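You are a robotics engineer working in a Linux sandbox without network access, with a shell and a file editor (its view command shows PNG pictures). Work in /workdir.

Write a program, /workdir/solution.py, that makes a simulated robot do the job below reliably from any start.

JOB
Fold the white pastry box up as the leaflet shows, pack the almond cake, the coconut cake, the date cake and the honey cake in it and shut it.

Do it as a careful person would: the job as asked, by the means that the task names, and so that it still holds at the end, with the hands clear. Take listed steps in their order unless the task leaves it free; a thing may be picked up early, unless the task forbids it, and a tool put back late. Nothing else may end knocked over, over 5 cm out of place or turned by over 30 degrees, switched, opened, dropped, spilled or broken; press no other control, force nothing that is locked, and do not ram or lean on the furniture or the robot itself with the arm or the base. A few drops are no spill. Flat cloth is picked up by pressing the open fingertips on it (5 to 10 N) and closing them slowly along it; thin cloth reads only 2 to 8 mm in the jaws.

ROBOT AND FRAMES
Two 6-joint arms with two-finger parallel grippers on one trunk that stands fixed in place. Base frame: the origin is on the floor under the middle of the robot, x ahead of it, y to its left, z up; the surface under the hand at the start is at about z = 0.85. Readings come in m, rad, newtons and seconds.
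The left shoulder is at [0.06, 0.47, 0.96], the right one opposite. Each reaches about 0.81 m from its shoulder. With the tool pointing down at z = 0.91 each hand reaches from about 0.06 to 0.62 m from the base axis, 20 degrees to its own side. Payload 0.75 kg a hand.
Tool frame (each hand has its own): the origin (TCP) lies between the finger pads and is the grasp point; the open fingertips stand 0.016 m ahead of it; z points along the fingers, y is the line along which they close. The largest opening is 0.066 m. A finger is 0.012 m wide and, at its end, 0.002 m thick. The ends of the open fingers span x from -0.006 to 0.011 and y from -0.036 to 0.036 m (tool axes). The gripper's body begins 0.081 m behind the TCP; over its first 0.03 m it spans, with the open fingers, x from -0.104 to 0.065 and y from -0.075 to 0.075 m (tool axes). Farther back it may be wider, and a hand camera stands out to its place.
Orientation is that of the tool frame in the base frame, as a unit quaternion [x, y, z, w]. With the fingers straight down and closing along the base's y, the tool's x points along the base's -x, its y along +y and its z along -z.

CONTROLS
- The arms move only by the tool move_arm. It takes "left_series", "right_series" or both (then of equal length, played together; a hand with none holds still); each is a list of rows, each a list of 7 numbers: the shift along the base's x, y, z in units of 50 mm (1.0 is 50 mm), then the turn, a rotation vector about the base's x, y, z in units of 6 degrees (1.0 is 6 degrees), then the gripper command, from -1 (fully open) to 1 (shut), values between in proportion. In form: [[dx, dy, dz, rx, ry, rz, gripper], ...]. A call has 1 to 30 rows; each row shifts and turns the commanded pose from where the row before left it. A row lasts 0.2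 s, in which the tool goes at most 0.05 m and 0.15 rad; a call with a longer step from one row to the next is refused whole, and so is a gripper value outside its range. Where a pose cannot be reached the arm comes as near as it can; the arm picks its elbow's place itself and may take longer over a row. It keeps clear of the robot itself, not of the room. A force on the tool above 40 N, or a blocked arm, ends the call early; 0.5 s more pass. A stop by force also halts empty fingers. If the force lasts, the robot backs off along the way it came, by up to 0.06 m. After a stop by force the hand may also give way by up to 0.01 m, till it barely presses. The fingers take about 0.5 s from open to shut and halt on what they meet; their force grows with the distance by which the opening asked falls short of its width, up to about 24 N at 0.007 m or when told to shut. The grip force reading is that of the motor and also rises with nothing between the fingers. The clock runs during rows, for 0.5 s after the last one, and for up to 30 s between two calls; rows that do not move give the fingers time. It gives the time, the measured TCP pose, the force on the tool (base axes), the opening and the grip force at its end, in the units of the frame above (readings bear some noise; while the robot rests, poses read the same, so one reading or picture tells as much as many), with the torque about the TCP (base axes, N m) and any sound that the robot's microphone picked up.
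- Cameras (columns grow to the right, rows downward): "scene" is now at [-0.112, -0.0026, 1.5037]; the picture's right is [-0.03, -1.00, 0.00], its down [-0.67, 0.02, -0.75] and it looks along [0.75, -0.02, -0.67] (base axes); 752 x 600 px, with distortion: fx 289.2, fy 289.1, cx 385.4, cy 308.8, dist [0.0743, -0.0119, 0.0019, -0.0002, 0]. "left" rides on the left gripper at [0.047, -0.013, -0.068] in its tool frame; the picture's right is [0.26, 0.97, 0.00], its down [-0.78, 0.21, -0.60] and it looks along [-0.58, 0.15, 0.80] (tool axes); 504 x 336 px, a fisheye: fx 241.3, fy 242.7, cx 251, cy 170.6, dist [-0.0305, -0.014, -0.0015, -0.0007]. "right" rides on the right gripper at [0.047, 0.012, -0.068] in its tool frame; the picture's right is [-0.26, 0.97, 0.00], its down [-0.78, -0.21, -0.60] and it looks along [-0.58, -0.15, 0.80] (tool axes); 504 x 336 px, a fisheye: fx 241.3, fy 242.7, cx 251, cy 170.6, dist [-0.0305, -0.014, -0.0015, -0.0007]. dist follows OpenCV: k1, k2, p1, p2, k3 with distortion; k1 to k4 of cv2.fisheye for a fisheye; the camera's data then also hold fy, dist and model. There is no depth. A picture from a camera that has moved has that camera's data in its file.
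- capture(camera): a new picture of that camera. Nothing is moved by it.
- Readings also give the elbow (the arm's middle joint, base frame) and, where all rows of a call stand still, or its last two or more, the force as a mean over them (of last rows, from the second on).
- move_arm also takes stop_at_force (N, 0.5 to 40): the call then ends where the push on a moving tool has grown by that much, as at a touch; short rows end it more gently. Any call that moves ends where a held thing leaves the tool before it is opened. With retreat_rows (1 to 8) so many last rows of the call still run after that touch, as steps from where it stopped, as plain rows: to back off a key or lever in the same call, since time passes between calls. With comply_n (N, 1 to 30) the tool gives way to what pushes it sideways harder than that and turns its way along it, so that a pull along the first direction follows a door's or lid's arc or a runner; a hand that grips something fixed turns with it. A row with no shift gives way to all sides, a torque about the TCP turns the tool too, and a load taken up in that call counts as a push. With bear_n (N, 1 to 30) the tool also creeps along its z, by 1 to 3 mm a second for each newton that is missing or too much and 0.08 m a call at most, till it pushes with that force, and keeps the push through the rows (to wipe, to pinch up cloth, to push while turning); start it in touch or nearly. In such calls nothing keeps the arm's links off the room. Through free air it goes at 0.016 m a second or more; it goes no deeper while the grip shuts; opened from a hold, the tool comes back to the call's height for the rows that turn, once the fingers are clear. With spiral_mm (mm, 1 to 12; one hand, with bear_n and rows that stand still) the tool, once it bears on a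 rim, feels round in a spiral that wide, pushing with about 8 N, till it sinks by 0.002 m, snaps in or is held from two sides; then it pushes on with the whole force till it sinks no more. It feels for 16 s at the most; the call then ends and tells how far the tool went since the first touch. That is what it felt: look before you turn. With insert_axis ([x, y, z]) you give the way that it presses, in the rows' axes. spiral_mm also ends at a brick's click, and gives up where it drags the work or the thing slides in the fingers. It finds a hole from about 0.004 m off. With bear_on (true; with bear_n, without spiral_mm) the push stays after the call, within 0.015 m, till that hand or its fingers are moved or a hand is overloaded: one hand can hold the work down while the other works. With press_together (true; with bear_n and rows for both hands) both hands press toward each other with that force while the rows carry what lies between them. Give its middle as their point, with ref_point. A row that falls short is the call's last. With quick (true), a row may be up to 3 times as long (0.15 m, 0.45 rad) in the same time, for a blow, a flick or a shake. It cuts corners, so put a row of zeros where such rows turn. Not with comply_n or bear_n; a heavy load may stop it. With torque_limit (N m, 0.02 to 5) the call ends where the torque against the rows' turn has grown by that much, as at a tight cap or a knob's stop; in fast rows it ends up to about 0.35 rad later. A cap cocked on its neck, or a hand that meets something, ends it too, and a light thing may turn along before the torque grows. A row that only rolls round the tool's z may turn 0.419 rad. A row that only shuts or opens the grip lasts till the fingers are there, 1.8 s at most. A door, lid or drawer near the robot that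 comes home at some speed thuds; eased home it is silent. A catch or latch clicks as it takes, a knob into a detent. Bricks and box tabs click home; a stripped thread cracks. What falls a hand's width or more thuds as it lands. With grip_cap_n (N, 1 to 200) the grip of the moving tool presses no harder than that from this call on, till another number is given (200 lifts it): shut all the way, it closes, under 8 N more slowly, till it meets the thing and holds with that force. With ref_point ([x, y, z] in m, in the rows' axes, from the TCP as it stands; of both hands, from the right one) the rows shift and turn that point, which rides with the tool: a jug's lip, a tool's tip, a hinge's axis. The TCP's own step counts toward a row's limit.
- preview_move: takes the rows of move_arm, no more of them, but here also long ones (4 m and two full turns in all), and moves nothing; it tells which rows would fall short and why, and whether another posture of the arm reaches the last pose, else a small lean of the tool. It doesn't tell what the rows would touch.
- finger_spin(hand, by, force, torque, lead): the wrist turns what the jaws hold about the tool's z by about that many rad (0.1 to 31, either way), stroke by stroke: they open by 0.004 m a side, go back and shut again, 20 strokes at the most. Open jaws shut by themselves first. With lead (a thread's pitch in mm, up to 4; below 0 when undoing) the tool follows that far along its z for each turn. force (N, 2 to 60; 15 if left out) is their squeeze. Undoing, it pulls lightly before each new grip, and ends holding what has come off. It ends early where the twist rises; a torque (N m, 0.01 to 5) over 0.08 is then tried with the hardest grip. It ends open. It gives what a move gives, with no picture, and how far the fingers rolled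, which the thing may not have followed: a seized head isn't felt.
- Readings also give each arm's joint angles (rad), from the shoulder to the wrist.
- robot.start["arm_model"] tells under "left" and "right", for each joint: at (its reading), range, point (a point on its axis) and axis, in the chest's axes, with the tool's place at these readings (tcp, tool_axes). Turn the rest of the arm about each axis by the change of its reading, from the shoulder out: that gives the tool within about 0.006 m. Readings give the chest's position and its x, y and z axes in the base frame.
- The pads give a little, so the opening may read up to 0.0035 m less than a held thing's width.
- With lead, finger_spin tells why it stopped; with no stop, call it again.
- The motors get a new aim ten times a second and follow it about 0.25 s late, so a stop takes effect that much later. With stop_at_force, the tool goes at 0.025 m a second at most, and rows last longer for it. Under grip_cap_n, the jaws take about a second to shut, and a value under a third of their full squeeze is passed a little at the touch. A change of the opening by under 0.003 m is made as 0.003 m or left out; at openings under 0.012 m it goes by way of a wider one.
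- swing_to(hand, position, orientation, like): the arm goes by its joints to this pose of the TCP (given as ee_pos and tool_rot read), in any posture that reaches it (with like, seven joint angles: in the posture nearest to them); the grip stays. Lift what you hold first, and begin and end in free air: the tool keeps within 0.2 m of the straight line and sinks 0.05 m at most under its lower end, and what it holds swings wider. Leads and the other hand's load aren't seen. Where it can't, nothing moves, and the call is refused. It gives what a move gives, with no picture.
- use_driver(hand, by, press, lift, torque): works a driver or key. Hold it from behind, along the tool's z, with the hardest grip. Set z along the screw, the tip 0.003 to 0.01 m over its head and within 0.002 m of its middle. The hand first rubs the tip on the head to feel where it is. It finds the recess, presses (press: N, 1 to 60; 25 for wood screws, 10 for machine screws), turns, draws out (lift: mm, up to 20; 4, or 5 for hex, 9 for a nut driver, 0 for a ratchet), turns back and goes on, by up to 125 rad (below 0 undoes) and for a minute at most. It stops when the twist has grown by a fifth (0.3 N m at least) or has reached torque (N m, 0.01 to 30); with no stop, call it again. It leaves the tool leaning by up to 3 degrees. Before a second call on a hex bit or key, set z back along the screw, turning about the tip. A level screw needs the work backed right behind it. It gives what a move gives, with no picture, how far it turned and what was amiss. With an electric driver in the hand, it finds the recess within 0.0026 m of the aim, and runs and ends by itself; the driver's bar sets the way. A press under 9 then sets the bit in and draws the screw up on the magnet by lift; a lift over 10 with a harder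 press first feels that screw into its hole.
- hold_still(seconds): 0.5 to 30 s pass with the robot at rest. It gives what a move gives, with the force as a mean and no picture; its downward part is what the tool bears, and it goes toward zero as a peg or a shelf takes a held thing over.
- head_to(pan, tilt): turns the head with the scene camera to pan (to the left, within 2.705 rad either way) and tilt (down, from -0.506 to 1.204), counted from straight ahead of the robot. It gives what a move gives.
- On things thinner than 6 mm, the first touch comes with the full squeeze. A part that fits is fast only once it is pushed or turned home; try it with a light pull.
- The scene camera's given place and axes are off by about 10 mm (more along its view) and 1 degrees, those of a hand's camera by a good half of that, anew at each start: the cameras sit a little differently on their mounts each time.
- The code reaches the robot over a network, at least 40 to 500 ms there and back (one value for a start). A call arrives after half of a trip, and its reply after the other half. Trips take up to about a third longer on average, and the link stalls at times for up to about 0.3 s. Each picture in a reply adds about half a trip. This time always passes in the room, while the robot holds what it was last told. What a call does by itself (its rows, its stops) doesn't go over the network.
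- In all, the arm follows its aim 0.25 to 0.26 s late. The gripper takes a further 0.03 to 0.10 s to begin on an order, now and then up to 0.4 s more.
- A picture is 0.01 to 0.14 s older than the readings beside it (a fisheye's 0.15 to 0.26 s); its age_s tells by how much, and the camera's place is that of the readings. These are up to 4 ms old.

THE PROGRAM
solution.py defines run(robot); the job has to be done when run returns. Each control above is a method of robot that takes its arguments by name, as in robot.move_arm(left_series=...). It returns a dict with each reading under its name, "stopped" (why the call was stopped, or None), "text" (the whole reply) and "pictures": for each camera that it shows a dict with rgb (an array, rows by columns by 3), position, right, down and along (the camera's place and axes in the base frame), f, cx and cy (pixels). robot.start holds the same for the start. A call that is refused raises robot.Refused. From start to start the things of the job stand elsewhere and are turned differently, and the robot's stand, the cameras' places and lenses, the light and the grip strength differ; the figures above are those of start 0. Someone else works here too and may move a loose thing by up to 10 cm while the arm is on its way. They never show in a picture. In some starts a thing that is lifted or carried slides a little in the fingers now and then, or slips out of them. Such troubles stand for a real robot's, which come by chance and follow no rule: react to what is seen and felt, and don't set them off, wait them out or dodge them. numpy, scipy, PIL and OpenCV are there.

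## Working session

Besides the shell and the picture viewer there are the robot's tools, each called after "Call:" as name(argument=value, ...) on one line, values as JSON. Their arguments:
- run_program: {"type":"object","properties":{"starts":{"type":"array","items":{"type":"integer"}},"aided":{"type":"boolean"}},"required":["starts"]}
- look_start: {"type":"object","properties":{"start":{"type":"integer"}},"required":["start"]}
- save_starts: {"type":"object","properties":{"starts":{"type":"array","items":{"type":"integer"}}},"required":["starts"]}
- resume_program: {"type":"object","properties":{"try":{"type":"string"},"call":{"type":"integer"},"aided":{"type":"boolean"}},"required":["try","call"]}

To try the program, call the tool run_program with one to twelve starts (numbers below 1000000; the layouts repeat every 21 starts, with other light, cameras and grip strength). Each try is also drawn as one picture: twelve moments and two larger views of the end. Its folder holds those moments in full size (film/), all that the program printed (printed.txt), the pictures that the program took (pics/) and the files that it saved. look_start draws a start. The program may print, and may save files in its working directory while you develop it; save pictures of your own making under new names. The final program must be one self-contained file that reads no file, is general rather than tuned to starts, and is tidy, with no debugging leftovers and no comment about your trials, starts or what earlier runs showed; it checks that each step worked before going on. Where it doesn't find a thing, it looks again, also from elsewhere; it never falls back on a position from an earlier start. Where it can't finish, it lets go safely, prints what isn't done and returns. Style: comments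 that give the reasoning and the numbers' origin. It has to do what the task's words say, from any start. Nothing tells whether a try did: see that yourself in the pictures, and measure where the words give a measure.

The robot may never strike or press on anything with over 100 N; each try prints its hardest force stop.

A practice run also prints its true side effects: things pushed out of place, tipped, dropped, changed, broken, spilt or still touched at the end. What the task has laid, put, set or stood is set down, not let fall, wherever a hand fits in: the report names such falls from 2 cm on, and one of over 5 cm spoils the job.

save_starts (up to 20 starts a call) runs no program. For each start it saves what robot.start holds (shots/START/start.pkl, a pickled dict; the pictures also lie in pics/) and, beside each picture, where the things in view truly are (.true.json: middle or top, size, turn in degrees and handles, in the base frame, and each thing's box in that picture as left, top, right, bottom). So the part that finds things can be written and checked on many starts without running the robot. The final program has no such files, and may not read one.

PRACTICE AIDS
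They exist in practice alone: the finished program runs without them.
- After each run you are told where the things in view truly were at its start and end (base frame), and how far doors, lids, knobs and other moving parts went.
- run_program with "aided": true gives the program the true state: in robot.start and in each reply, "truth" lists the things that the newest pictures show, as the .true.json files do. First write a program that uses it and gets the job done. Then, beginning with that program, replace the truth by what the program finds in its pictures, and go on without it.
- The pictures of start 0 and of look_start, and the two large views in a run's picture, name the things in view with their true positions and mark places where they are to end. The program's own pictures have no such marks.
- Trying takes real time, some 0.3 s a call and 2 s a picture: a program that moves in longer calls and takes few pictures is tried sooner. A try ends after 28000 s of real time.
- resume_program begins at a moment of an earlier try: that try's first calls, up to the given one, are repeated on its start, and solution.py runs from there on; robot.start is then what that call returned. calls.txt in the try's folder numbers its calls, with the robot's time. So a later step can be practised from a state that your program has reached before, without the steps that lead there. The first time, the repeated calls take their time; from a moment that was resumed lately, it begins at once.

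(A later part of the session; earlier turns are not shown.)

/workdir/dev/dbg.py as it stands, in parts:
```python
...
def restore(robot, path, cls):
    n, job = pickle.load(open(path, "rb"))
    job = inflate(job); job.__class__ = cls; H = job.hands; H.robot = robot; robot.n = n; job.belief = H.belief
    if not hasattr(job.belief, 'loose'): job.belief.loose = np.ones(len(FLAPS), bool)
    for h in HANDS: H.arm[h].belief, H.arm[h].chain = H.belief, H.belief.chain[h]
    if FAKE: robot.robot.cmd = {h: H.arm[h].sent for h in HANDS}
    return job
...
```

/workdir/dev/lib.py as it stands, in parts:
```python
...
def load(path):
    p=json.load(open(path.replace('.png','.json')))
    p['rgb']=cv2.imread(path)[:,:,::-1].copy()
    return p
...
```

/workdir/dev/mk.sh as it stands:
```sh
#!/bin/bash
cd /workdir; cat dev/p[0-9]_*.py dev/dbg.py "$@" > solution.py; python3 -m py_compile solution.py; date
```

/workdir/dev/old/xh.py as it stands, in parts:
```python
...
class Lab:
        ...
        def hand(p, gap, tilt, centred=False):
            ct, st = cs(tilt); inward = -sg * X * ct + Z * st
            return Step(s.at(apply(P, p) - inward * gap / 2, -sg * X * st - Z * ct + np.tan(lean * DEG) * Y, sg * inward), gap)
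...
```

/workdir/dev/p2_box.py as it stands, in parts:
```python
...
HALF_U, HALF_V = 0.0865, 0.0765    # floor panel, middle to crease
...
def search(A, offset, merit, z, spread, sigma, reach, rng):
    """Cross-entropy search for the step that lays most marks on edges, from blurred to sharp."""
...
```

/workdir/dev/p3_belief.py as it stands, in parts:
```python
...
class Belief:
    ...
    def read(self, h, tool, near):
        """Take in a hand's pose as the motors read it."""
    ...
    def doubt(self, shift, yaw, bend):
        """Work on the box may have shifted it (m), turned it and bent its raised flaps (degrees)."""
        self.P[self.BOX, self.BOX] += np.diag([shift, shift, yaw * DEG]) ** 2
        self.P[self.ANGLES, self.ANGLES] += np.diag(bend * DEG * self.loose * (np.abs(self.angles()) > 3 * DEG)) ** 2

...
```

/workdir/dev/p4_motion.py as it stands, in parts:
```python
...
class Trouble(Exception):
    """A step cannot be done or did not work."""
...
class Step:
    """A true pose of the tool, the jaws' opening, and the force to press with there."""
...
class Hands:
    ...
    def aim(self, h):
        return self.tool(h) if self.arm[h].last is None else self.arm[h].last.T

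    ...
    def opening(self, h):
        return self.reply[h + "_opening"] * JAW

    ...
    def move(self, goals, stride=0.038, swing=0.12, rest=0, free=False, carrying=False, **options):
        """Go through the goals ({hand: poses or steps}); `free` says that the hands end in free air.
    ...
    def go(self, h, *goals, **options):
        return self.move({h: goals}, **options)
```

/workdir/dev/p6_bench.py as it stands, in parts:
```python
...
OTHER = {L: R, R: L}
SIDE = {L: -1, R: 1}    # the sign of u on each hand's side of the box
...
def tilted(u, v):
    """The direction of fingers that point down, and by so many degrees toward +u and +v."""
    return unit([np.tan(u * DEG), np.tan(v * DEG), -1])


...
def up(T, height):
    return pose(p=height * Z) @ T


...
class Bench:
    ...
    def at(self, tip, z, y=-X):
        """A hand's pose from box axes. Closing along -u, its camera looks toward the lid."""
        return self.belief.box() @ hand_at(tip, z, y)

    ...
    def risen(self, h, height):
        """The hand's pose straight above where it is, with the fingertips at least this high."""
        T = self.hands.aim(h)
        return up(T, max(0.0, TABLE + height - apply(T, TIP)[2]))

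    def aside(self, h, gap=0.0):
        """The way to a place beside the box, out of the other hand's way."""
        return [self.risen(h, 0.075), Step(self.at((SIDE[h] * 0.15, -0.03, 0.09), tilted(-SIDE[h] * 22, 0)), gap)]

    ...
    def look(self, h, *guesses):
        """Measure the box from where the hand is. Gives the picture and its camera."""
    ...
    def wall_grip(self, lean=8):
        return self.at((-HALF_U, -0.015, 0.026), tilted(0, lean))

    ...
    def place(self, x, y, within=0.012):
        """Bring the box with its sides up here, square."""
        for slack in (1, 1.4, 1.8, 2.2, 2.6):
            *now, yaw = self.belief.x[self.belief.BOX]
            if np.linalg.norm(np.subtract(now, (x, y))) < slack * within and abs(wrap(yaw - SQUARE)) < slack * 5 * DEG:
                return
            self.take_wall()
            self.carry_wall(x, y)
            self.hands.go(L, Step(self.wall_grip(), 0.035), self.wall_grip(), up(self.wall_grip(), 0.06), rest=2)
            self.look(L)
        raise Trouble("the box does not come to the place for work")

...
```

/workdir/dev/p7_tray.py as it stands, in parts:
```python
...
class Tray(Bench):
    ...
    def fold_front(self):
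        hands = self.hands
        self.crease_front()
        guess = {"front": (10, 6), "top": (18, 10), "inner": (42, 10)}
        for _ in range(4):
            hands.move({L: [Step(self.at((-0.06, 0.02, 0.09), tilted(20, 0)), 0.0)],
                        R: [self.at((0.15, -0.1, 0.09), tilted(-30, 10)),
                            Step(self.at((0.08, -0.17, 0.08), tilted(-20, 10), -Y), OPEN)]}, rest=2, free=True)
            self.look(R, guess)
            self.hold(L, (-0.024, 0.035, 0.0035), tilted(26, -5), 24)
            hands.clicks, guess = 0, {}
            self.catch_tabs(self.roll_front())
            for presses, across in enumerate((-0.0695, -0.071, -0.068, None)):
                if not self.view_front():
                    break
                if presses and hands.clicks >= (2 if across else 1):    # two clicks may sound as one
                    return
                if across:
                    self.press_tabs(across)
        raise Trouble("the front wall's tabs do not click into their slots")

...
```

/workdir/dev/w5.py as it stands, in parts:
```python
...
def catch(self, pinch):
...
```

```bash
cd /workdir; cut -c1-150 $(ls -d runs/* | tail -1)/out.txt
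```

```text
[91 231s] roll_front:1420 R 35,-60,64 off 0,0,2 F 6,-7,2 op 68.3 L -26,34,3 off -2,-1,0 F -1,-3,22 op 0.0 | box=363,34,-91 alm=397,-317,864 coc=438,-2
[92 234s] roll_front:1425 R 35,-57,31 off 0,2,1 F 5,-3,3 op 44.7 | box=364,33,-91 in=102 to=7  
[93 236s] roll_front:1427 R 36,-66,19 off 1,4,1 F 6,-7,2 op 18.4 | box=364,33,-90 in=134 lfe=90 rfe=90 to=27  
[94 239s] roll_front:1431 R 35,-66,19 off 0,5,3 F -4,4,4 op 17.2 | in=133 to=29  
[95 242s] catch:2104 L -59,-71,64 off -1,-2,-1 F 4,4,-1 op 0.0 | box=362,32,-91 in=132 to=32  
  (96) see left 0.62 0.1s err -5,-6,0 to 51/32 in 125/132 lfe 94/90 lbe 88/93 rfe 94/90
[97 246s] catch:2107 L -58,-69,53 off 0,0,3 F 1,2,23 op 0.0 | ba=-1 in=130 to=37  
[98 248s] catch:2110 R 33,-72,18 off 0,-1,0 F -2,1,0 op 13.1 L -58,-69,53 off 0,0,3 F 3,3,27 op 0.0 | box=361,32,-91/t1 in=127 to=44  
-- plan 4 12 3
[99 250s] catch:2114 R 34,-75,17 off 0,-4,-1 F 8,-6,2 op 10.5 | box=360,32,-91 in=122 to=57  
[100 253s] catch:2114 R 33,-74,17 off -1,-4,-1 F -4,2,2 op 8.5 | box=361,32,-91/t1 in=119 to=60  
[101 255s] catch:2114 R 33,-75,17 off 0,-4,-2 F 5,-5,0 op 9.9 | box=361,32,-91 ba=0 fr=90 in=114 lbe=92 to=66  
[102 257s] catch:2114 R 33,-74,16 off -1,-4,-2 F -7,3,0 op 8.9 | box=360,32,-91/t1 ba=-1 in=112 to=68  
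[103 259s] catch:2114 R 33,-75,16 off 0,-5,-2 F 6,-5,-1 op 9.9 | box=360,32,-91 ba=0 in=111 to=69  
[104 261s] catch:2114 R 33,-75,16 off -1,-4,-2 F -6,2,1 op 8.9 | ba=-1  
[105 263s] catch:2114 R 33,-75,15 off -1,-5,-3 F 6,-6,-1 op 9.9 | ba=0 in=110 to=70  
[106 265s] catch:2114 R 33,-75,15 off -1,-5,-3 F -6,3,0 op 8.9 | ba=-1  
-- plan 8 12 3
[107 267s] catch:2114 R 33,-77,15 off 0,-6,-3 F 5,-6,-1 op 11.9 | box=359,32,-91 ba=0  
[108 269s] catch:2114 R 33,-75,15 off -1,-5,-4 F -7,3,0 op 9.4 | box=359,32,-91/t1 ba=-1  
[109 272s] catch:2114 R 33,-77,15 off -1,-7,-3 F 5,-6,-1 op 11.9 | box=359,32,-91 ba=0  
[110 274s] catch:2114 R 33,-76,14 off -1,-5,-4 F -7,3,-1 op 9.2 | box=359,32,-91/t1 ba=-1  
-- plan 4 6 3
[111 276s] catch:2114 R 33,-77,14 off 0,-6,-4 F 6,-6,-1 op 10.5 | box=359,32,-91 ba=0  
[112 278s] catch:2114 R 33,-76,14 off -1,-5,-4 F -6,3,-1 op 9.4 |   
[113 280s] catch:2114 R 33,-76,15 off 0,-6,-3 F 6,-6,-1 op 10.5 |   
[114 282s] catch:2114 R 33,-76,14 off -1,-6,-4 F -6,2,0 op 9.4 | in=109  
-- plan 4 24 3
[115 285s] catch:2114 R 33,-76,15 off 0,-6,-3 F 6,-6,-1 op 9.7 | to=71  
[116 287s] catch:2114 R 33,-76,14 off -1,-6,-4 F -6,3,0 op 8.7 | ba=-1 in=110 to=70  
[117 289s] catch:2114 R 33,-77,15 off 0,-6,-4 F 6,-6,-1 op 9.7 | ba=0 to=71  
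[118 291s] catch:2114 R 33,-76,14 off -1,-6,-4 F -5,2,0 op 8.7 | to=70  
-- plan 4 12 15
[119 293s] catch:2114 R 33,-77,14 off 0,-6,-4 F 3,-4,6 op 9.9 |   
[120 295s] catch:2114 R 33,-76,13 off 0,-5,-5 F -9,4,5 op 8.9 | ba=-1  
[121 297s] catch:2114 R 33,-77,13 off 0,-6,-5 F 2,-4,5 op 9.9 | ba=0 in=109 to=71  
[122 300s] catch:2114 R 33,-76,12 off 0,-6,-6 F -11,4,3 op 8.9 | ba=-1  
```

```bash
cd /workdir; cat > dev/t_r.py <<'E'
import pickle,sys,re,numpy as np
from scipy.spatial.transform import Rotation as Ro
def th(r): return {t['name'].replace('white pastry box ',''):t for t in r.get('truth',[])}
for d in sys.argv[1:]:
    L={n:(k,r) for n,_,k,r in pickle.load(open('runs/'+d+'/log.pkl','rb'))}
    ns=[int(m[1]) for l in open('runs/'+d+'/out.txt') for m in [re.match(r'\[(\d+) \d+s\] catch(_tabs)?:\d+ R',l)] if m][:8]
    p0=np.array(L[ns[0]-1][1]['left_ee_pos']); s=[]
    for n in [ns[0]-1]+ns:
        r=L[n][1]; t=th(r); p=np.array(r['left_ee_pos'])-p0
        s.append('%.0f/%.0f/%.0f x%.1f z%.1f'%(t['front wall']['now'],t['wall top']['now'],t['inner wall']['now'],p[0]*1e3,p[2]*1e3) if 'wall top' in t and 'front wall' in t and 'inner wall' in t else '-')
    print(d[-8:],' | '.join(s))
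    print('   ',{k:v for k,v in t['wall top'].items() if k in('centre','size','tilt')},{k:v for k,v in t['inner wall'].items() if k in('centre','size','tilt')},t['left side']['now'],t['right side']['now'],t['left front ear']['now'] if 'left front ear' in t else '', r['left_moment'])
E
python3 dev/t_r.py 055_start76 053_start71 053_start72 053_start69 053_start70 053_start73 053_start87; sed -n 1,45p dev/p2_box.py
```

```text
_start76 91/40/129 x0.0 z0.0 | 91/48/125 x0.5 z-0.8 | 91/59/120 x1.2 z-1.4 | 90/61/118 x1.0 z-1.6 | 90/68/112 x1.4 z-2.2 | 90/68/112 x1.0 z-2.4 | 90/69/111 x1.3 z-2.4 | 90/70/111 x1.0 z-2.5 | 90/70/110 x1.2 z-2.5
    {'centre': [0.288, 0.035, 0.898]} {'centre': [0.291, 0.035, 0.877]} 91.9 91.9 89.6 [-0.27, 0.21, 0.06]
_start71 91/41/128 x0.0 z0.0 | 91/47/126 x-0.3 z-0.5 | 91/56/122 x0.5 z-1.1 | 91/60/120 x0.0 z-1.4 | 90/68/112 x1.1 z-2.3 | 90/69/111 x0.5 z-2.3 | 90/78/102 x1.4 z-3.1 | 90/79/102 x0.5 z-3.2 | 90/80/100 x1.5 z-3.3
    {'centre': [0.288, 0.089, 0.897]} {'centre': [0.291, 0.09, 0.875]} 91.6 90.8 89.9 [-0.25, 0.15, 0.05]
_start72 91/52/124 x0.0 z0.0 | 91/58/121 x-1.0 z-0.6 | 90/60/119 x-0.8 z-0.8 | 90/62/117 x-1.6 z-1.0 | 90/70/110 x-0.6 z-1.5 | 90/71/109 x-1.5 z-1.6 | 90/80/100 x-0.7 z-2.5 | 89/81/98 x-1.6 z-2.4
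    {'centre': [0.292, 0.099, 0.897]} {'centre': [0.296, 0.099, 0.875]} 90.7 90.6 89.6 [-0.34, 0.13, 0.11]
_start69 91/48/125 x0.0 z0.0 | 91/55/122 x-0.1 z-0.5 | 90/61/119 x0.5 z-1.1 | 90/63/117 x0.2 z-1.3 | 90/73/107 x0.9 z-2.3 | 90/76/104 x0.1 z-2.6 | 90/81/100 x1.0 z-3.3 | 90/83/97 x0.0 z-3.4
    {'centre': [0.29, 0.094, 0.897]} {'centre': [0.294, 0.095, 0.875]} 91.4 90.8 89.6 [-0.22, 0.02, 0.16]
_start70 91/50/124 x0.0 z0.0 | 91/55/122 x-0.4 z-0.4 | 91/60/120 x-0.2 z-0.7 | 90/61/119 x-1.0 z-1.1 | 90/68/112 x-0.1 z-1.4 | 90/68/112 x-1.3 z-1.7 | 90/77/104 x-0.1 z-2.5 | 90/78/102 x-1.2 z-2.5 | 90/80/100 x-0.2 z-2.7
    {'centre': [0.29, 0.097, 0.897]} {'centre': [0.293, 0.098, 0.875]} 91.6 91.3 89.8 [-0.27, 0.14, 0.1]
_start73 91/39/129 x0.0 z0.0 | 91/48/126 x0.2 z-0.5 | 91/56/122 x0.7 z-1.1 | 91/60/119 x0.2 z-1.5 | 90/69/111 x1.3 z-2.3 | 90/70/110 x0.5 z-2.5 | 90/80/101 x1.7 z-3.6 | 90/81/99 x0.6 z-3.6
    {'centre': [0.294, 0.1, 0.897]} {'centre': [0.298, 0.1, 0.875]} 91.6 91.1 89.6 [-0.25, 0.07, 0.2]
_start87 91/45/126 x0.0 z0.0 | 91/53/123 x0.5 z-0.5 | 91/60/119 x0.5 z-1.3 | 90/62/118 x0.2 z-1.4 | 90/72/108 x0.7 z-2.2 | 90/75/106 x0.2 z-2.6 | 90/81/100 x0.5 z-3.2 | 90/82/98 x0.0 z-3.1
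    {'centre': [0.339, 0.104, 0.897]} {'centre': [0.343, 0.105, 0.875]} 90.7 90.7 89.6 [-0.21, -0.06, 0.06]


# ---------------------------------------------------------------- the box
# Box frame: origin on the table under the middle of the floor panel, u to the right,
# v toward the lid, w up. All sizes were measured on the flat blank.

CARD = 0.0028                      # thickness; the creases lie in the middle of it
HALF_U, HALF_V = 0.0865, 0.0765    # floor panel, middle to crease
WALL = 0.0455                      # crease to rim
EAR_V = 0.0731                     # the ears' creases
LID_U, LID_V, TUCK_V = 0.0826, 0.1222, 0.265
ROLL_V = (-0.1214, -0.1283)        # the two creases of the front wall's top


def mirrored(half):
    return half + [(-u, v) for u, v in half[::-1]]


def build_panels():
    """name: (parent, a point on the crease, the axis that folds it up, convex outline)."""
    rim = HALF_U + WALL
    panels = {
        "floor": (None, (0, 0), X, mirrored([(HALF_U, -HALF_V), (HALF_U, HALF_V)])),
        "front": ("floor", (0, -HALF_V), -X, mirrored([(HALF_U, ROLL_V[0]), (HALF_U, -HALF_V)])),
        "top": ("front", (0, ROLL_V[0]), -X, mirrored([(0.0835, ROLL_V[1]), (0.0835, ROLL_V[0])])),
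        "inner": ("top", (0, ROLL_V[1]), -X, mirrored([(0.0815, -0.172), (0.0835, ROLL_V[1])])),
        "back": ("floor", (0, HALF_V), X, mirrored([(HALF_U, HALF_V), (HALF_U, LID_V)])),
        "lid": ("back", (0, LID_V), X, mirrored([(LID_U, LID_V), (LID_U, TUCK_V)])),
        "tuck": ("lid", (0, TUCK_V), X, mirrored([(0.0765, TUCK_V), (0.0655, 0.302)])),
    }
    halves = {
        "side": ("floor", (HALF_U, 0), -Y,
                 [(HALF_U, -EAR_V), (rim, -EAR_V), (rim, EAR_V), (HALF_U, EAR_V)]),
        "front ear": ("side", (0.11, -EAR_V), -X,
                      [(0.0895, -0.1324), (0.12, -0.1324), (0.1304, -0.112), (0.1304, -EAR_V),
                       (0.0895, -EAR_V)]),
        "back ear": ("side", (0.11, EAR_V), X,
                     [(0.0895, EAR_V), (0.1304, EAR_V), (0.1304, 0.105), (0.12, 0.1256),
                      (0.0895, 0.1256)]),
        "wing": ("lid", (LID_U, 0.19), -Y,
                 [(LID_U, 0.128), (0.093, 0.132), (0.103, 0.141), (0.112, 0.154), (0.12, 0.17),
                  (0.12, 0.244), (LID_U, 0.2575)]),
    }
    for which, s in (("left", -1), ("right", 1)):
        for name, (parent, (u, v), axis, outline) in halves.items():
```

```bash
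cd /workdir; for d in 055_start76 053_start71 053_start72 053_start69 053_start70 053_start73 053_start87 053_start74 053_start101 050_start64 050_start82; do echo -n "$d: "; sed -n '/== fold_ears_right/,/view_front/p' runs/$d/out.txt | python3 -c "
import sys,re
print(' '.join(re.match(r'\[(\d+) \d+s\] (\w+)',l)[1]+re.match(r'\[(\d+) \d+s\] (\w+)',l)[2][:6]+':'+','.join(re.findall(r'\b[lr]s=\d+',l)) for l in sys.stdin if re.search(r'\b[lr]s=',l) and l[0]=='['))"; done | cut -c1-520
```

```text
055_start76: 49fold_e:rs=83 51fold_e:rs=77 52fold_e:rs=79 55fold_e:rs=92 59fold_t:ls=91 63fold_e:ls=81 64fold_e:ls=83 65fold_e:ls=82 66fold_e:ls=85 69fold_e:ls=92 75take_w:ls=90 77place:ls=89 85crease:ls=92
053_start71: 42fold_e:rs=86 43fold_e:rs=84 44fold_e:rs=78 45fold_e:rs=75 48fold_e:rs=92 49fold_e:rs=90 56fold_e:ls=83 58fold_e:ls=80 62fold_e:ls=92 68take_w:ls=90 69carry_:ls=89 78crease:ls=92 79crease:ls=91 90catch_:ls=92 91catch_:rs=91
053_start72: 56fold_e:rs=86 58fold_e:rs=76 62fold_e:rs=92 63fold_e:rs=90 70fold_e:ls=82 71fold_e:ls=83 72fold_e:ls=79 73fold_e:ls=78 76fold_e:ls=92 77fold_e:ls=90 82take_w:rs=89 83carry_:ls=89 92crease:ls=92 93crease:ls=90 100roll_f:rs=90 104catch_:ls=91 105catch_:rs=91
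053_start69: 47fold_e:rs=84 48fold_e:rs=83 49fold_e:rs=78 53fold_e:rs=92 54fold_e:rs=90 61fold_e:ls=82 62fold_e:ls=83 63fold_e:ls=82 64fold_e:ls=80 67fold_e:ls=92 68fold_e:ls=91 77crease:ls=92 78crease:ls=91 89catch_:rs=91
053_start70: 47fold_e:rs=85 49fold_e:rs=76 50fold_e:rs=74 53fold_e:rs=92 54fold_e:rs=91 57fold_t:ls=90 61fold_e:ls=81 62fold_e:ls=83 63fold_e:ls=81 67fold_e:ls=92 68fold_e:ls=91 73take_w:ls=90 74carry_:ls=89 83crease:ls=92 84crease:ls=91 96catch_:ls=92
053_start73: 47fold_e:rs=86 48fold_e:rs=84 49fold_e:rs=80 50fold_e:rs=78 53fold_e:rs=92 54fold_e:rs=91 61fold_e:ls=82 62fold_e:ls=83 63fold_e:ls=81 64fold_e:ls=80 67fold_e:ls=92 73take_w:ls=90 74carry_:ls=89 83crease:ls=92
053_start87: 47fold_e:rs=84 48fold_e:rs=83 49fold_e:rs=77 50fold_e:rs=75 53fold_e:rs=92 54fold_e:rs=90 61fold_e:ls=79 62fold_e:ls=78 63fold_e:ls=80 64fold_e:ls=78 67fold_e:ls=92 68fold_e:ls=91 73take_w:ls=89 83crease:ls=92 84crease:ls=90 96catch_:ls=91,rs=91
053_start74: 47fold_e:rs=86 48fold_e:rs=84 49fold_e:rs=76 50fold_e:rs=72 53fold_e:rs=92 54fold_e:rs=90 61fold_e:ls=82 62fold_e:ls=83 63fold_e:ls=80 67fold_e:ls=92 73take_w:ls=90 83crease:ls=92 96catch_:rs=91
053_start101: 47fold_e:rs=86 48fold_e:rs=85 49fold_e:rs=77 50fold_e:rs=80 53fold_e:rs=92 54fold_e:rs=91 61fold_e:ls=80,rs=90 67fold_e:ls=92 68fold_e:ls=91 73take_w:ls=90 74carry_:ls=89 83crease:ls=92 84crease:ls=91 96catch_:rs=91
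050_start64: 46fold_e:rs=84 47fold_e:rs=86 48fold_e:rs=78 49fold_e:rs=76 52fold_e:rs=92 53fold_e:rs=90 60fold_e:ls=82 61fold_e:ls=83 62fold_e:ls=80 63fold_e:ls=79 66fold_e:ls=92 67fold_e:ls=91 76crease:ls=92 77crease:ls=91 92catch_:rs=91
050_start82: 54fold_e:rs=86 55fold_e:rs=85 56fold_e:rs=76 60fold_e:rs=92 61fold_e:rs=90 68fold_e:ls=79 69fold_e:ls=80 70fold_e:ls=79 71fold_e:ls=78 74fold_e:ls=92 75fold_e:ls=90 80take_w:ls=89 90crease:ls=92 91crease:ls=90 104catch_:ls=91,rs=91
```

```bash
cd /workdir; sed -n 1,75p dev/p6_bench.py; sed -n 192,262p dev/p6_bench.py
```

```text
# ---------------------------------------------------------------- looking, holding and placing

L, R = HANDS
OTHER = {L: R, R: L}
SIDE = {L: -1, R: 1}    # the sign of u on each hand's side of the box
SQUARE = -90 * DEG      # the box's yaw with its lid away from the robot
SALVER_SEEN = 0.35      # a whole rim scores 0.5 to 0.9, other things 0.2


def tilted(u, v):
    """The direction of fingers that point down, and by so many degrees toward +u and +v."""
    return unit([np.tan(u * DEG), np.tan(v * DEG), -1])


def ramp(x, xs, ys):
    return float(np.interp(x, xs, ys))


def cos_sin(degrees):
    return np.cos(degrees * DEG), np.sin(degrees * DEG)


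def up(T, height):
    return pose(p=height * Z) @ T


def lying(x, y, yaw=SQUARE):
    return pose(turn(yaw * Z), (x, y, TABLE))


class Bench:
    """The two hands at the table: where things are, and how they are held and shifted."""

    def __init__(self, robot):
        self.hands = Hands(robot)
        self.belief = self.hands.belief
        self.slid = np.zeros(2)    # how far the salver has been slid from its place

    def at(self, tip, z, y=-X):
        """A hand's pose from box axes. Closing along -u, its camera looks toward the lid."""
        return self.belief.box() @ hand_at(tip, z, y)

    def along(self, vector):
        return self.belief.box()[:3, :3] @ np.array(vector, float)

    def shifted(self, T, vector):
        return pose(p=self.along(vector)) @ T

    def degrees(self, flap):
        return self.belief.angle(flap) / DEG

    def panels(self, **degrees):
        angles = self.belief.angles()
        for flap, value in degrees.items():
            angles[FLAPS.index(flap)] = value * DEG
        return panel_poses(angles)

    def risen(self, h, height):
        """The hand's pose straight above where it is, with the fingertips at least this high."""
        T = self.hands.aim(h)
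        return up(T, max(0.0, TABLE + height - apply(T, TIP)[2]))

    def aside(self, h, gap=0.0):
        """The way to a place beside the box, out of the other hand's way."""
        return [self.risen(h, 0.075), Step(self.at((SIDE[h] * 0.15, -0.03, 0.09), tilted(-SIDE[h] * 22, 0)), gap)]

    # -------- looking

    def find(self, spread, photo=None):
        """Search the head camera's picture for the box, within so many degrees of its last yaw."""
        belief, photo = self.belief, photo or self.hands.photo("scene")
        x, y, yaw = belief.x[belief.BOX]
        yaws = yaw + np.arange(-spread, spread, 4) * DEG
    # -------- holding and shifting the box

    def hold(self, h, tip, z, force, y=-X, brace=(0, 0, 0), meanwhile=None):
        """Pin the box to the table with shut fingers, till that hand is given another goal."""
        hands, T = self.hands, self.at(tip, z, y)
        way = [Step(up(T, 0.062), 0.0), up(T, 0.014), up(T, 0.002), Step(T, push=-force / 2 * Z), Step(T, push=-force * Z)]
        hands.move({h: way, **({OTHER[h]: meanwhile} if meanwhile else {})})
        # The joints' friction takes a part of the lead: make up for what the reading lacks.
        force += np.clip(1.3 * (force - hands.force(h)[2]), -5, 12)
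        hands.holding[h] = Step(T, 0.0, self.along(brace) - force * Z)

    def drag_blank(self, x, y):
        """Bring the flat blank here, square, under pressing fingertips: two hands turn it."""
        hands, belief = self.hands, self.belief
        for _ in range(10):
            *now, yaw = belief.x[belief.BOX]
            spin = wrap(SQUARE - yaw)
            goal = np.array([x, y])
            while min(np.linalg.norm(apply(lying(*goal, a), MARK_PLACE)[:, :2] - self.salver, axis=1).min()
                      for a in yaw + np.linspace(0, spin, 12)) < SALVER_R + 0.008:
                goal[1] += 0.005    # keep off the salver in all of the turn that is still to come
            way = goal - now
            if np.linalg.norm(way) < 0.018 and abs(spin) < 6 * DEG:
                return
            # The blank follows by about two thirds, as the soft arms trail and the pads creep.
            way = 1.45 * way / max(1, np.linalg.norm(way) / 0.12)
            both = abs(spin) >= 6 * DEG and now[1] < 0.175
            spin = np.clip(1.4 * spin + 4 * DEG * np.sign(spin), -50 * DEG, 50 * DEG) * both
            spots = {h: SIDE[h] * 0.105 for h in HANDS} if both else {L: -0.02}

            def press(h, t, height, force=0):
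                spot = apply(lying(*(now + t * way), SQUARE + (t - 0.5) * spin), (spots[h], 0, CARD + height))
                return Step(lying(*spot[:2]) @ hand_at((0, 0, CARD + height), tilted(-SIDE[h] * 18, 8), -X), 0.0, -force * Z)

            goals = {h: [press(h, 0, 0.03)] for h in spots}
            if not both:
                goals[R] = [self.risen(R, 0.07), lying(0.33, min(now[1] + way[1], now[1], 0.15) - 0.24)
                            @ hand_at((0, 0, 0.09), tilted(-22, 0), -X)]
            hands.move(goals, free=True)
            hands.move({h: [press(h, 0, 0.007), press(h, 0, 0, 10), press(h, 0, 0, 10),
                            *[press(h, t, 0, 10) for t in np.linspace(1 / 8, 1, 8)], press(h, 1, 0, 10),
                            press(h, 0.85, 0, 2), press(h, 0.85, 0.03), press(h, 0.7, 0.085)] for h in spots}, rest=2)
            belief.x[belief.BOX] += np.r_[way, spin] / 1.45
            belief.doubt(0.004 + 0.12 * np.linalg.norm(way), 2 + 0.15 * abs(spin) / DEG, 0)
            self.look(L)
        raise Trouble("the flat box does not slide to the place for work")

    def wall_grip(self, lean=8):
        return self.at((-HALF_U, -0.015, 0.026), tilted(0, lean))

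    def take_wall(self, lean=8):
        """Pinch the left side wall with the left hand."""
        hands = self.hands
        for _ in range(3):
            hands.move({L: [self.risen(L, 0.075), Step(up(self.wall_grip(lean), 0.055), 0.035)], R: self.aside(R)},
                       rest=2, free=True)
            self.look(L)
            hands.go(L, self.wall_grip(lean), self.wall_grip(lean), Step(self.wall_grip(lean), 0.0), rest=2)
            if 0.001 < hands.opening(L) < 0.005:
                return
            hands.go(L, Step(hands.aim(L), 0.035), hands.aim(L))
            self.belief.doubt(0.01, 4, 3)
        raise Trouble("the box's side is not to be gripped")

    def carry_wall(self, x, y, lean=8):
        """With the wall in the left hand, slide the box here."""
        start = self.wall_grip(lean)
        self.belief.x[self.belief.BOX] = x, y, SQUARE
        self.hands.go(L, up(start, 0.003), up(self.wall_grip(lean), 0.003), self.wall_grip(lean), stride=0.03)
        self.belief.doubt(0.004, 2, 2)
```

```bash
cd /workdir; python3 - <<'E'
p='dev/p6_bench.py'; s=open(p).read()
old=s[s.index("    def wall_grip(self"):s.index("    def carry_wall")]
new='''    def wall_grip(self, lean=8, h=L):
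        return self.at((SIDE[h] * HALF_U, -0.015, 0.026), tilted(0, lean))

    def take_wall(self, lean=8, h=L):
        """Pinch the side wall that is nearer to this hand."""
        hands = self.hands
        for _ in range(3):
            hands.move({h: [self.risen(h, 0.075), Step(up(self.wall_grip(lean, h), 0.055), 0.035)],
                        OTHER[h]: self.aside(OTHER[h])}, rest=2, free=True)
            self.look(h)
            grip = self.wall_grip(lean, h)
            hands.go(h, grip, grip, Step(grip, 0.0), rest=2)
            if 0.001 < hands.opening(h) < 0.005:
                return
            hands.go(h, Step(grip, 0.035), grip)
            self.belief.doubt(0.01, 4, 3)
        raise Trouble("the box's side is not to be gripped")

    def leave_wall(self, h=L):
        grip = self.wall_grip(h=h)
        self.hands.go(h, Step(grip, 0.035), grip, up(grip, 0.06), rest=2)

'''
s=s.replace(old,new)
s=s.replace("""            self.hands.go(L, Step(self.wall_grip(), 0.035), self.wall_grip(), up(self.wall_grip(), 0.06), rest=2)
""","""            self.leave_wall()
""")
open(p,'w').write(s)
E
cat > dev/w5.py <<'E'
def work(robot):
    job = restore(robot, "/workdir/runs/055_start76/at_119_roll_front.pkl", Job); self = job; hands = job.hands
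    hands.go(L, up(hands.aim(L), 0.02), up(hands.aim(L), 0.08))
    hands.go(R, self.risen(R, 0.1), self.at((0.15, -0.1, 0.09), tilted(-30, 10)))
    for h in (R,):
        job.take_wall(h=h); job.leave_wall(h)
    job.crease_front = lambda: None
    job.fold_front(); print("DONE")
E
sed -i 's/        guess = {"front": (10, 6), "top": (18, 10), "inner": (42, 10)}/        guess = {"front": (10, 6), "top": (18, 10), "inner": (42, 10)} if self.degrees("front") < 30 else {}/' dev/p7_tray.py; dev/mk.sh dev/w5.py; sed -i 's/ if self.degrees("front") < 30 else {}//' dev/p7_tray.py
```

```text
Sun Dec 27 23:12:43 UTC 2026
```

Call:
resume_program(try="055_start76", call=119, aided=true)

```text
start 76: the program ran to its end; ended at 447 s after 66 calls; force stops 0; side effects: none; picture: runs/057_start76/film.png
truly, at the start (base frame, m): white pastry box middle [0.351, 0.066, 0.851], turned -109.0 degrees; almond cake middle [0.397, -0.317, 0.864], turned 16.0 degrees; white pastry box inside top [0.353, 0.066, 0.853], turned -109.0 degrees; coconut cake middle [0.438, -0.244, 0.864], turned -74.0 degrees; date cake middle [0.324, -0.276, 0.863], turned -74.0 degrees; honey cake middle [0.364, -0.203, 0.863], turned 16.0 degrees; white pastry box right side middle [0.315, -0.037, 0.851], turned to 0.0 degrees (shut 90.0, open 0.0); white pastry box front wall middle [0.257, 0.099, 0.851], turned to -0.0 degrees (shut 90.0, open 0.0); white pastry box right front ear middle [0.219, -0.003, 0.851], turned to -0.0 degrees (shut 90.0, open 0.0); white pastry box wall top middle [0.233, 0.107, 0.851], turned to -0.0 degrees (shut 90.0, open 0.0); white pastry box inner wall middle [0.209, 0.116, 0.851], turned to -0.0 degrees (shut 90.0, open 0.0); white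 pastry box right back ear middle [0.408, -0.069, 0.851], turned to 0.0 degrees (shut 90.0, open 0.0); white pastry box back wall middle [0.445, 0.034, 0.851], turned to -0.0 degrees (shut 90.0, open 0.0); white pastry box left side middle [0.387, 0.169, 0.851], turned to 0.0 degrees (shut 90.0, open 0.0); white pastry box left front ear middle [0.291, 0.203, 0.851], turned to 0.0 degrees (shut 90.0, open 0.0); cake salver middle [0.381, -0.26, 0.853], turned -29.0 degrees
truly, at the end (base frame, m): white pastry box middle [0.359, 0.028, 0.852], turned -92.0 degrees; almond cake middle [0.397, -0.317, 0.864], turned 16.0 degrees; white pastry box inside top [0.36, 0.028, 0.853], turned -92.0 degrees; coconut cake middle [0.438, -0.244, 0.864], turned -74.0 degrees; date cake middle [0.324, -0.276, 0.863], turned -74.0 degrees; honey cake middle [0.364, -0.203, 0.863], turned 16.0 degrees; white pastry box left side middle [0.361, 0.114, 0.874], turned to 91.7 degrees (shut 90.0, open 0.0); white pastry box wall top middle [0.285, 0.03, 0.897], turned to 87.2 degrees (shut 90.0, open 0.0); white pastry box right side middle [0.356, -0.058, 0.874], turned to 90.2 degrees (shut 90.0, open 0.0); white pastry box front wall middle [0.282, 0.03, 0.874], turned to 89.4 degrees (shut 90.0, open 0.0); white pastry box left back ear middle [0.433, 0.086, 0.873], turned to 92.4 degrees (shut 90.0, open 0.0); white pastry box right back ear middle [0.429, -0.035, 0.874], turned to 92.0 degrees (shut 90.0, open 0.0); white pastry box back wall middle [0.458, 0.025, 0.852], turned to -0.0 degrees (shut 90.0, open 0.0); cake salver middle [0.381, -0.26, 0.853], turned -29.0 degrees; white pastry box left lid wing middle [0.558, 0.121, 0.852], turned to 0.1 degrees (shut 90.0, open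 0.0); white pastry box right lid wing middle [0.552, -0.077, 0.852], turned to 0.1 degrees (shut 90.0, open 0.0)
truly, parts that move: white pastry box right side turns from 90 (shut) to 0 (open) degrees: 0 at the start, 0 to 92 on the way, 90.2 at the end; white pastry box front wall turns from 90 (shut) to 0 (open) degrees: -0 at the start, -0 to 90.7 on the way, 89.4 at the end; white pastry box right front ear turns from 90 (shut) to 0 (open) degrees: -0 at the start, -0 to 92.9 on the way, 89.6 at the end; white pastry box wall top turns from 90 (shut) to 0 (open) degrees: -0 at the start, -0 to 88.1 on the way, 87.2 at the end; white pastry box inner wall turns from 90 (shut) to 0 (open) degrees: -0 at the start, -0 to 133.5 on the way, 91.9 at the end; white pastry box right back ear turns from 90 (shut) to 0 (open) degrees: 0 at the start, 0 to 92.3 on the way, 92 at the end; white pastry box back wall turns from 90 (shut) to 0 (open) degrees: -0 at the start, -0.9 to 0.3 on the way, -0 at the end; white pastry box left side turns from 90 (shut) to 0 (open) degrees: 0 at the start, 0 to 92 on the way, 91.7 at the end
DONE
```

```bash
cd /workdir; cut -c1-150 $(ls -d runs/* | tail -1)/out.txt | head -42
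```

```text
[120 297s] ? L -24,36,79 off 0,1,-4 F 0,1,-3 op 0.0 | box=363,34,-91 alm=397,-317,864 coc=438,-244,864 dat=324,-276,863 fr=52 hon=364,-203,863 in=76 l
[121 301s] ? R 151,-99,90 off 1,1,0 F -4,4,0 op 68.3 |   
[122 304s] take_wall:1190 R 86,-16,82 off 0,-1,1 F 5,-2,-1 op 35.3 L -151,-31,87 off -1,-1,-3 F 4,4,0 op 0.0 |   
  (123) see right 0.78 0.1s err -4,-8,-1 to 37/40 lfe 94/90 lbe 88/92 rfe 93/90
[124 308s] take_wall:1194 R 87,-16,26 off 0,-1,0 F 2,0,2 op 2.0 | box=362,33,-91 rs=90  
[125 310s] leave_wall:1203 R 85,-17,83 off -1,-2,-3 F -1,1,-3 op 35.0 |   
[126 315s] fold_front:1488 L -59,19,92 off 1,-1,2 F -4,-4,0 op 0.0 R 79,-171,81 off -1,-1,1 F 5,-1,-1 op 68.1 |   
  (127) see right 0.73 0.1s err -2,-7,-1 lfe 94/90 lbe 89/92 rfe 93/90
[128 318s] hold:1142 L -26,35,4 off -2,0,0 F 1,2,20 op 0.0 |   
[129 323s] roll_front:1425 R 36,-61,62 off 1,-2,-1 F 7,-7,1 op 68.3 L -26,35,4 off -2,0,0 F 1,1,19 op 0.0 | fr=91  
[130 326s] roll_front:1430 R 34,-62,29 off -1,-3,-1 F 5,-5,1 op 44.7 | box=364,32,-90 fr=78 in=79 lfe=91 rfe=91 to=41  
[131 329s] roll_front:1432 R 34,-69,17 off -1,0,-1 F -3,1,3 op 15.6 | box=365,32,-90 fr=91 in=115 to=55  STOP in row 8 (right hand): the held thing le
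[132 330s] roll_front:1432 R 35,-69,17 off 0,1,-1 F -5,-4,-2 op 15.9 L -26,37,4 off -2,2,0 F 2,3,17 op 0.0 |   
[133 333s] roll_front:1436 R 34,-71,17 off -1,-1,1 F -6,3,1 op 8.9 | in=120 lfe=90 rfe=90 to=59  
[134 336s] catch_tabs:1446 L -57,-70,65 off 1,-1,0 F 4,4,-1 op 0.0 | box=364,32,-90 to=60  
  (135) see left 0.57 2.2s err -5,-6,-1 to 51/60 in 123/120 lfe 94/90 lbe 89/92 rfe 93/90
[136 341s] catch_tabs:1449 L -59,-68,52 off -1,1,2 F 1,1,20 op 0.0 | fr=90 in=119 to=61  
[137 343s] catch_tabs:1453 R 32,-73,17 off 0,0,0 F -5,3,0 op 9.2 L -59,-69,52 off -1,0,2 F 2,1,23 op 0.0 | ba=-1 in=117 to=63  
[138 345s] catch_tabs:1453 R 33,-76,17 off 0,-3,0 F 4,-5,0 op 9.7 | box=362,30,-91 ba=0 in=111 to=69  
[139 347s] catch_tabs:1453 R 32,-75,16 off 0,-3,-1 F -6,3,0 op 8.9 | box=362,31,-91/t1 ba=-1  
[140 349s] catch_tabs:1453 R 33,-76,16 off 0,-4,-1 F 4,-5,0 op 9.7 | box=361,30,-91 ba=0 in=110 to=70  
[141 351s] catch_tabs:1453 R 32,-75,16 off 0,-3,-1 F -6,3,0 op 8.9 | ba=-1  
[142 353s] catch_tabs:1453 R 32,-76,16 off 0,-4,-1 F 5,-5,0 op 9.9 | box=361,30,-92 ba=0 in=109 to=71  
[143 356s] catch_tabs:1453 R 32,-76,16 off 0,-3,-1 F -7,3,0 op 8.9 | ba=-1  
[144 358s] catch_tabs:1453 R 33,-77,16 off 0,-4,-1 F 5,-5,0 op 9.9 | ba=0  
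[145 360s] catch_tabs:1453 R 33,-76,16 off 0,-4,-1 F -8,4,0 op 8.9 | ba=-1  
[146 362s] catch_tabs:1453 R 33,-77,16 off 0,-5,-1 F 4,-5,0 op 9.9 | ba=0  
[147 364s] catch_tabs:1453 R 32,-76,16 off 0,-4,-1 F -7,3,0 op 8.9 |   
[148 366s] catch_tabs:1453 R 33,-77,16 off 0,-5,0 F 5,-6,0 op 9.9 | to=72  
[149 368s] catch_tabs:1453 R 32,-76,16 off 0,-4,-1 F -7,4,0 op 8.9 | to=71  
[150 370s] catch_tabs:1453 R 33,-77,16 off 0,-4,-1 F 6,-6,0 op 9.7 | in=108 to=72  
[151 372s] catch_tabs:1456 R 53,-71,62 off 1,2,0 F -5,3,-1 op 34.8 | cak=381,-260,853 in=106 to=73  
[152 374s] catch_tabs:1457 L -57,-67,92 off 1,2,2 F -1,0,-2 op 0.0 | fr=52 in=77 rfe=89 to=40  
[153 378s] view_front:1474 L -79,-73,88 off 1,2,3 F 0,1,-3 op 0.0 R 81,-74,87 off 1,1,2 F -5,3,0 op 0.0 | in=76  
  (154) see left 0.65 0.3s err -6,-6,0 in 72/76 lfe 94/90 lbe 89/92 rfe 93/89
  (155) see right 0.74 0.1s err -7,-7,0 lfe 94/90 lbe 88/92 rfe 93/89
[156 386s] fold_front:1488 L -61,23,92 off -1,3,2 F -4,-4,-1 op 0.0 R 79,-170,82 off -1,0,2 F 5,-1,0 op 68.3 |   
  (157) see right 0.75 0.1s err -5,-6,0 in 73/76 lfe 94/90 lbe 89/92 rfe 93/89
[158 389s] hold:1142 L -26,36,4 off -2,1,0 F 0,1,16 op 0.0 |   
[159 394s] roll_front:1425 R 36,-60,62 off 1,-1,0 F 6,-6,0 op 68.3 L -26,36,3 off -2,1,0 F 4,4,24 op 0.0 | fr=91 rfe=90 to=42  
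[160 396s] roll_front:1430 R 34,-62,28 off -1,-3,-2 F 4,-4,0 op 44.9 | box=362,29,-91 fr=75 in=80 lfe=91 rfe=91 to=43  
[161 399s] roll_front:1432 R 34,-68,18 off -1,1,0 F 0,0,1 op 15.4 | fr=90 in=113 rfe=90 to=56  STOP in row 8 (right hand): the held thing left the too
```

```bash
cd /workdir; cut -c1-130 runs/057_start76/out.txt | sed -n 43,64p; sed -i 's/for h in (R,):/for h in (L,):/' dev/w5.py; sed -i 's/        guess = {"front": (10, 6), "top": (18, 10), "inner": (42, 10)}/        guess = {"front": (10, 6), "top": (18, 10), "inner": (42, 10)} if self.degrees("front") < 30 else {}/' dev/p7_tray.py; dev/mk.sh dev/w5.py; sed -i 's/ if self.degrees("front") < 30 else {}//' dev/p7_tray.py
```

```text
[162 401s] roll_front:1432 R 35,-68,18 off 0,1,0 F 5,-9,-3 op 15.6 L -27,36,4 off -3,1,0 F 3,5,21 op 0.0 | lfe=90  
[163 403s] roll_front:1436 R 34,-71,17 off -1,0,2 F -6,3,0 op 8.7 | fr=91 in=120 to=59  
[164 406s] catch_tabs:1446 L -58,-69,66 off 0,0,1 F 3,4,-1 op 0.0 | box=361,29,-91 to=60  
  (165) see left 0.60 0.1s err -5,-6,-1 fr 94/91 to 53/60 lfe 94/90 lbe 89/92 rfe 93/90
[166 410s] catch_tabs:1449 L -58,-69,52 off 0,0,2 F 2,3,20 op 0.0 | fr=90 in=119  
[167 412s] catch_tabs:1453 R 33,-73,17 off 0,0,0 F -5,3,1 op 8.9 L -58,-69,52 off 0,0,2 F 4,4,25 op 0.0 | in=117 to=62  
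[168 414s] catch_tabs:1453 R 33,-75,16 off 0,-2,0 F 5,-4,0 op 9.7 | box=360,28,-92 in=112 to=68  
[169 416s] catch_tabs:1453 R 33,-74,16 off -1,-2,-1 F -7,3,0 op 8.7 | box=360,28,-92/t1 ba=-1 in=111 to=69  
[170 418s] catch_tabs:1453 R 33,-76,16 off 0,-3,0 F 4,-5,0 op 9.7 | box=359,28,-92 ba=0 in=110 to=71  
[171 420s] catch_tabs:1453 R 33,-75,16 off 0,-2,-1 F -7,3,0 op 8.9 | box=359,28,-92/t1 ba=-1  
[172 422s] catch_tabs:1453 R 33,-76,17 off 0,-3,0 F 5,-5,0 op 9.7 | box=359,28,-92 ba=0 in=109  
[173 424s] catch_tabs:1453 R 33,-75,16 off -1,-3,-1 F -7,3,0 op 8.9 | box=359,28,-92/t1 ba=-1 in=107 to=73  
[174 426s] catch_tabs:1453 R 33,-76,16 off -1,-3,-1 F 4,-4,0 op 9.7 | box=359,28,-92 ba=0 in=100 to=80 click, click 
[175 428s] catch_tabs:1456 R 54,-70,62 off 1,2,0 F -6,4,0 op 35.5 | box=358,28,-92 ba=-1 in=98 to=83  
[176 430s] catch_tabs:1457 L -57,-70,90 off 1,-1,0 F -1,0,-3 op 0.0 | ba=0 fr=89 in=97 to=82  
[177 435s] view_front:1474 L -79,-74,87 off 1,1,2 F 1,2,-3 op 0.0 R 81,-74,85 off 1,1,0 F -5,4,0 op 0.0 |   
  (178) see left 0.62 0.4s err -5,-5,0 to 86/82 in 93/97 lfe 94/90 lbe 89/92 rfe 93/90
  (179) see right 0.64 0.1s err -6,-6,0 to 86/82 in 93/97 lfe 94/90 lbe 88/92 rfe 93/90
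[180 439s] press_tabs:1464 L -53,-70,49 off -3,-1,-1 F -3,1,13 op 0.0 R 52,-73,46 off 2,-4,-4 F 1,0,8 op 0.0 | box=359,28,-92 fr=9
[181 441s] press_tabs:1466 L -52,-71,49 off -2,-2,-1 F 0,2,18 op 0.0 R 52,-74,46 off 2,-5,-4 F -3,1,12 op 0.0 | box=358,28,-92 ba=
[182 442s] press_tabs:1468 L -49,-69,68 off 1,0,-2 F -1,1,-3 op 0.0 R 49,-72,70 off -1,-2,0 F 0,1,-4 op 0.0 | box=359,28,-92 ba=0 
[183 444s] view_front:1474 L -82,-75,83 off -2,0,-2 F 4,3,-1 op 0.0 R 79,-76,86 off -1,-1,1 F -5,2,-1 op 0.0 |   
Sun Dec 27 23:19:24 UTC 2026
```

Call:
resume_program(try="055_start76", call=119, aided=true)

```text
start 76: the program ran to its end; ended at 442 s after 63 calls; force stops 0; side effects: none; picture: runs/058_start76/film.png
truly, at the start (base frame, m): white pastry box middle [0.351, 0.066, 0.851], turned -109.0 degrees; almond cake middle [0.397, -0.317, 0.864], turned 16.0 degrees; white pastry box inside top [0.353, 0.066, 0.853], turned -109.0 degrees; coconut cake middle [0.438, -0.244, 0.864], turned -74.0 degrees; date cake middle [0.324, -0.276, 0.863], turned -74.0 degrees; honey cake middle [0.364, -0.203, 0.863], turned 16.0 degrees; white pastry box right side middle [0.315, -0.037, 0.851], turned to 0.0 degrees (shut 90.0, open 0.0); white pastry box front wall middle [0.257, 0.099, 0.851], turned to -0.0 degrees (shut 90.0, open 0.0); white pastry box right front ear middle [0.219, -0.003, 0.851], turned to -0.0 degrees (shut 90.0, open 0.0); white pastry box wall top middle [0.233, 0.107, 0.851], turned to -0.0 degrees (shut 90.0, open 0.0); white pastry box inner wall middle [0.209, 0.116, 0.851], turned to -0.0 degrees (shut 90.0, open 0.0); white pastry box right back ear middle [0.408, -0.069, 0.851], turned to 0.0 degrees (shut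 90.0, open 0.0); white pastry box back wall middle [0.445, 0.034, 0.851], turned to -0.0 degrees (shut 90.0, open 0.0); white pastry box left side middle [0.387, 0.169, 0.851], turned to 0.0 degrees (shut 90.0, open 0.0); white pastry box left front ear middle [0.291, 0.203, 0.851], turned to 0.0 degrees (shut 90.0, open 0.0); cake salver middle [0.381, -0.26, 0.853], turned -29.0 degrees
truly, at the end (base frame, m): white pastry box middle [0.359, 0.028, 0.852], turned -92.0 degrees; almond cake middle [0.397, -0.317, 0.864], turned 16.0 degrees; white pastry box inside top [0.361, 0.028, 0.853], turned -92.0 degrees; coconut cake middle [0.438, -0.244, 0.864], turned -74.0 degrees; date cake middle [0.324, -0.276, 0.863], turned -74.0 degrees; honey cake middle [0.364, -0.203, 0.863], turned 16.0 degrees; white pastry box left side middle [0.362, 0.114, 0.874], turned to 90.7 degrees (shut 90.0, open 0.0); white pastry box wall top middle [0.286, 0.03, 0.897], turned to 87.1 degrees (shut 90.0, open 0.0); white pastry box right side middle [0.357, -0.058, 0.874], turned to 91.7 degrees (shut 90.0, open 0.0); white pastry box inner wall middle [0.289, 0.03, 0.875], turned to 91.9 degrees (shut 90.0, open 0.0); white pastry box front wall middle [0.282, 0.031, 0.874], turned to 89.4 degrees (shut 90.0, open 0.0); white pastry box left back ear middle [0.433, 0.087, 0.874], turned to 92.4 degrees (shut 90.0, open 0.0); white pastry box right back ear middle [0.43, -0.034, 0.873], turned to 92.0 degrees (shut 90.0, open 0.0); white pastry box back wall middle [0.458, 0.025, 0.852], turned to -0.1 degrees (shut 90.0, open 0.0); cake salver middle [0.381, -0.26, 0.853], turned -29.0 degrees; white pastry box left lid wing middle [0.558, 0.121, 0.852], turned to 0.0 degrees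 (shut 90.0, open 0.0)
truly, parts that move: white pastry box right side turns from 90 (shut) to 0 (open) degrees: 0 at the start, 0 to 91.9 on the way, 91.7 at the end; white pastry box front wall turns from 90 (shut) to 0 (open) degrees: -0 at the start, -0 to 90.6 on the way, 89.4 at the end; white pastry box right front ear turns from 90 (shut) to 0 (open) degrees: -0 at the start, -0 to 90.6 on the way, 89.6 at the end; white pastry box wall top turns from 90 (shut) to 0 (open) degrees: -0 at the start, -0 to 88.2 on the way, 87.1 at the end; white pastry box inner wall turns from 90 (shut) to 0 (open) degrees: -0 at the start, -0 to 120.6 on the way, 91.9 at the end; white pastry box right back ear turns from 90 (shut) to 0 (open) degrees: 0 at the start, 0 to 92.2 on the way, 92 at the end; white pastry box back wall turns from 90 (shut) to 0 (open) degrees: -0 at the start, -0.8 to 0.5 on the way, -0.1 at the end; white pastry box left side turns from 90 (shut) to 0 (open) degrees: 0 at the start, 0 to 91.9 on the way, 90.7 at the end
DONE
```

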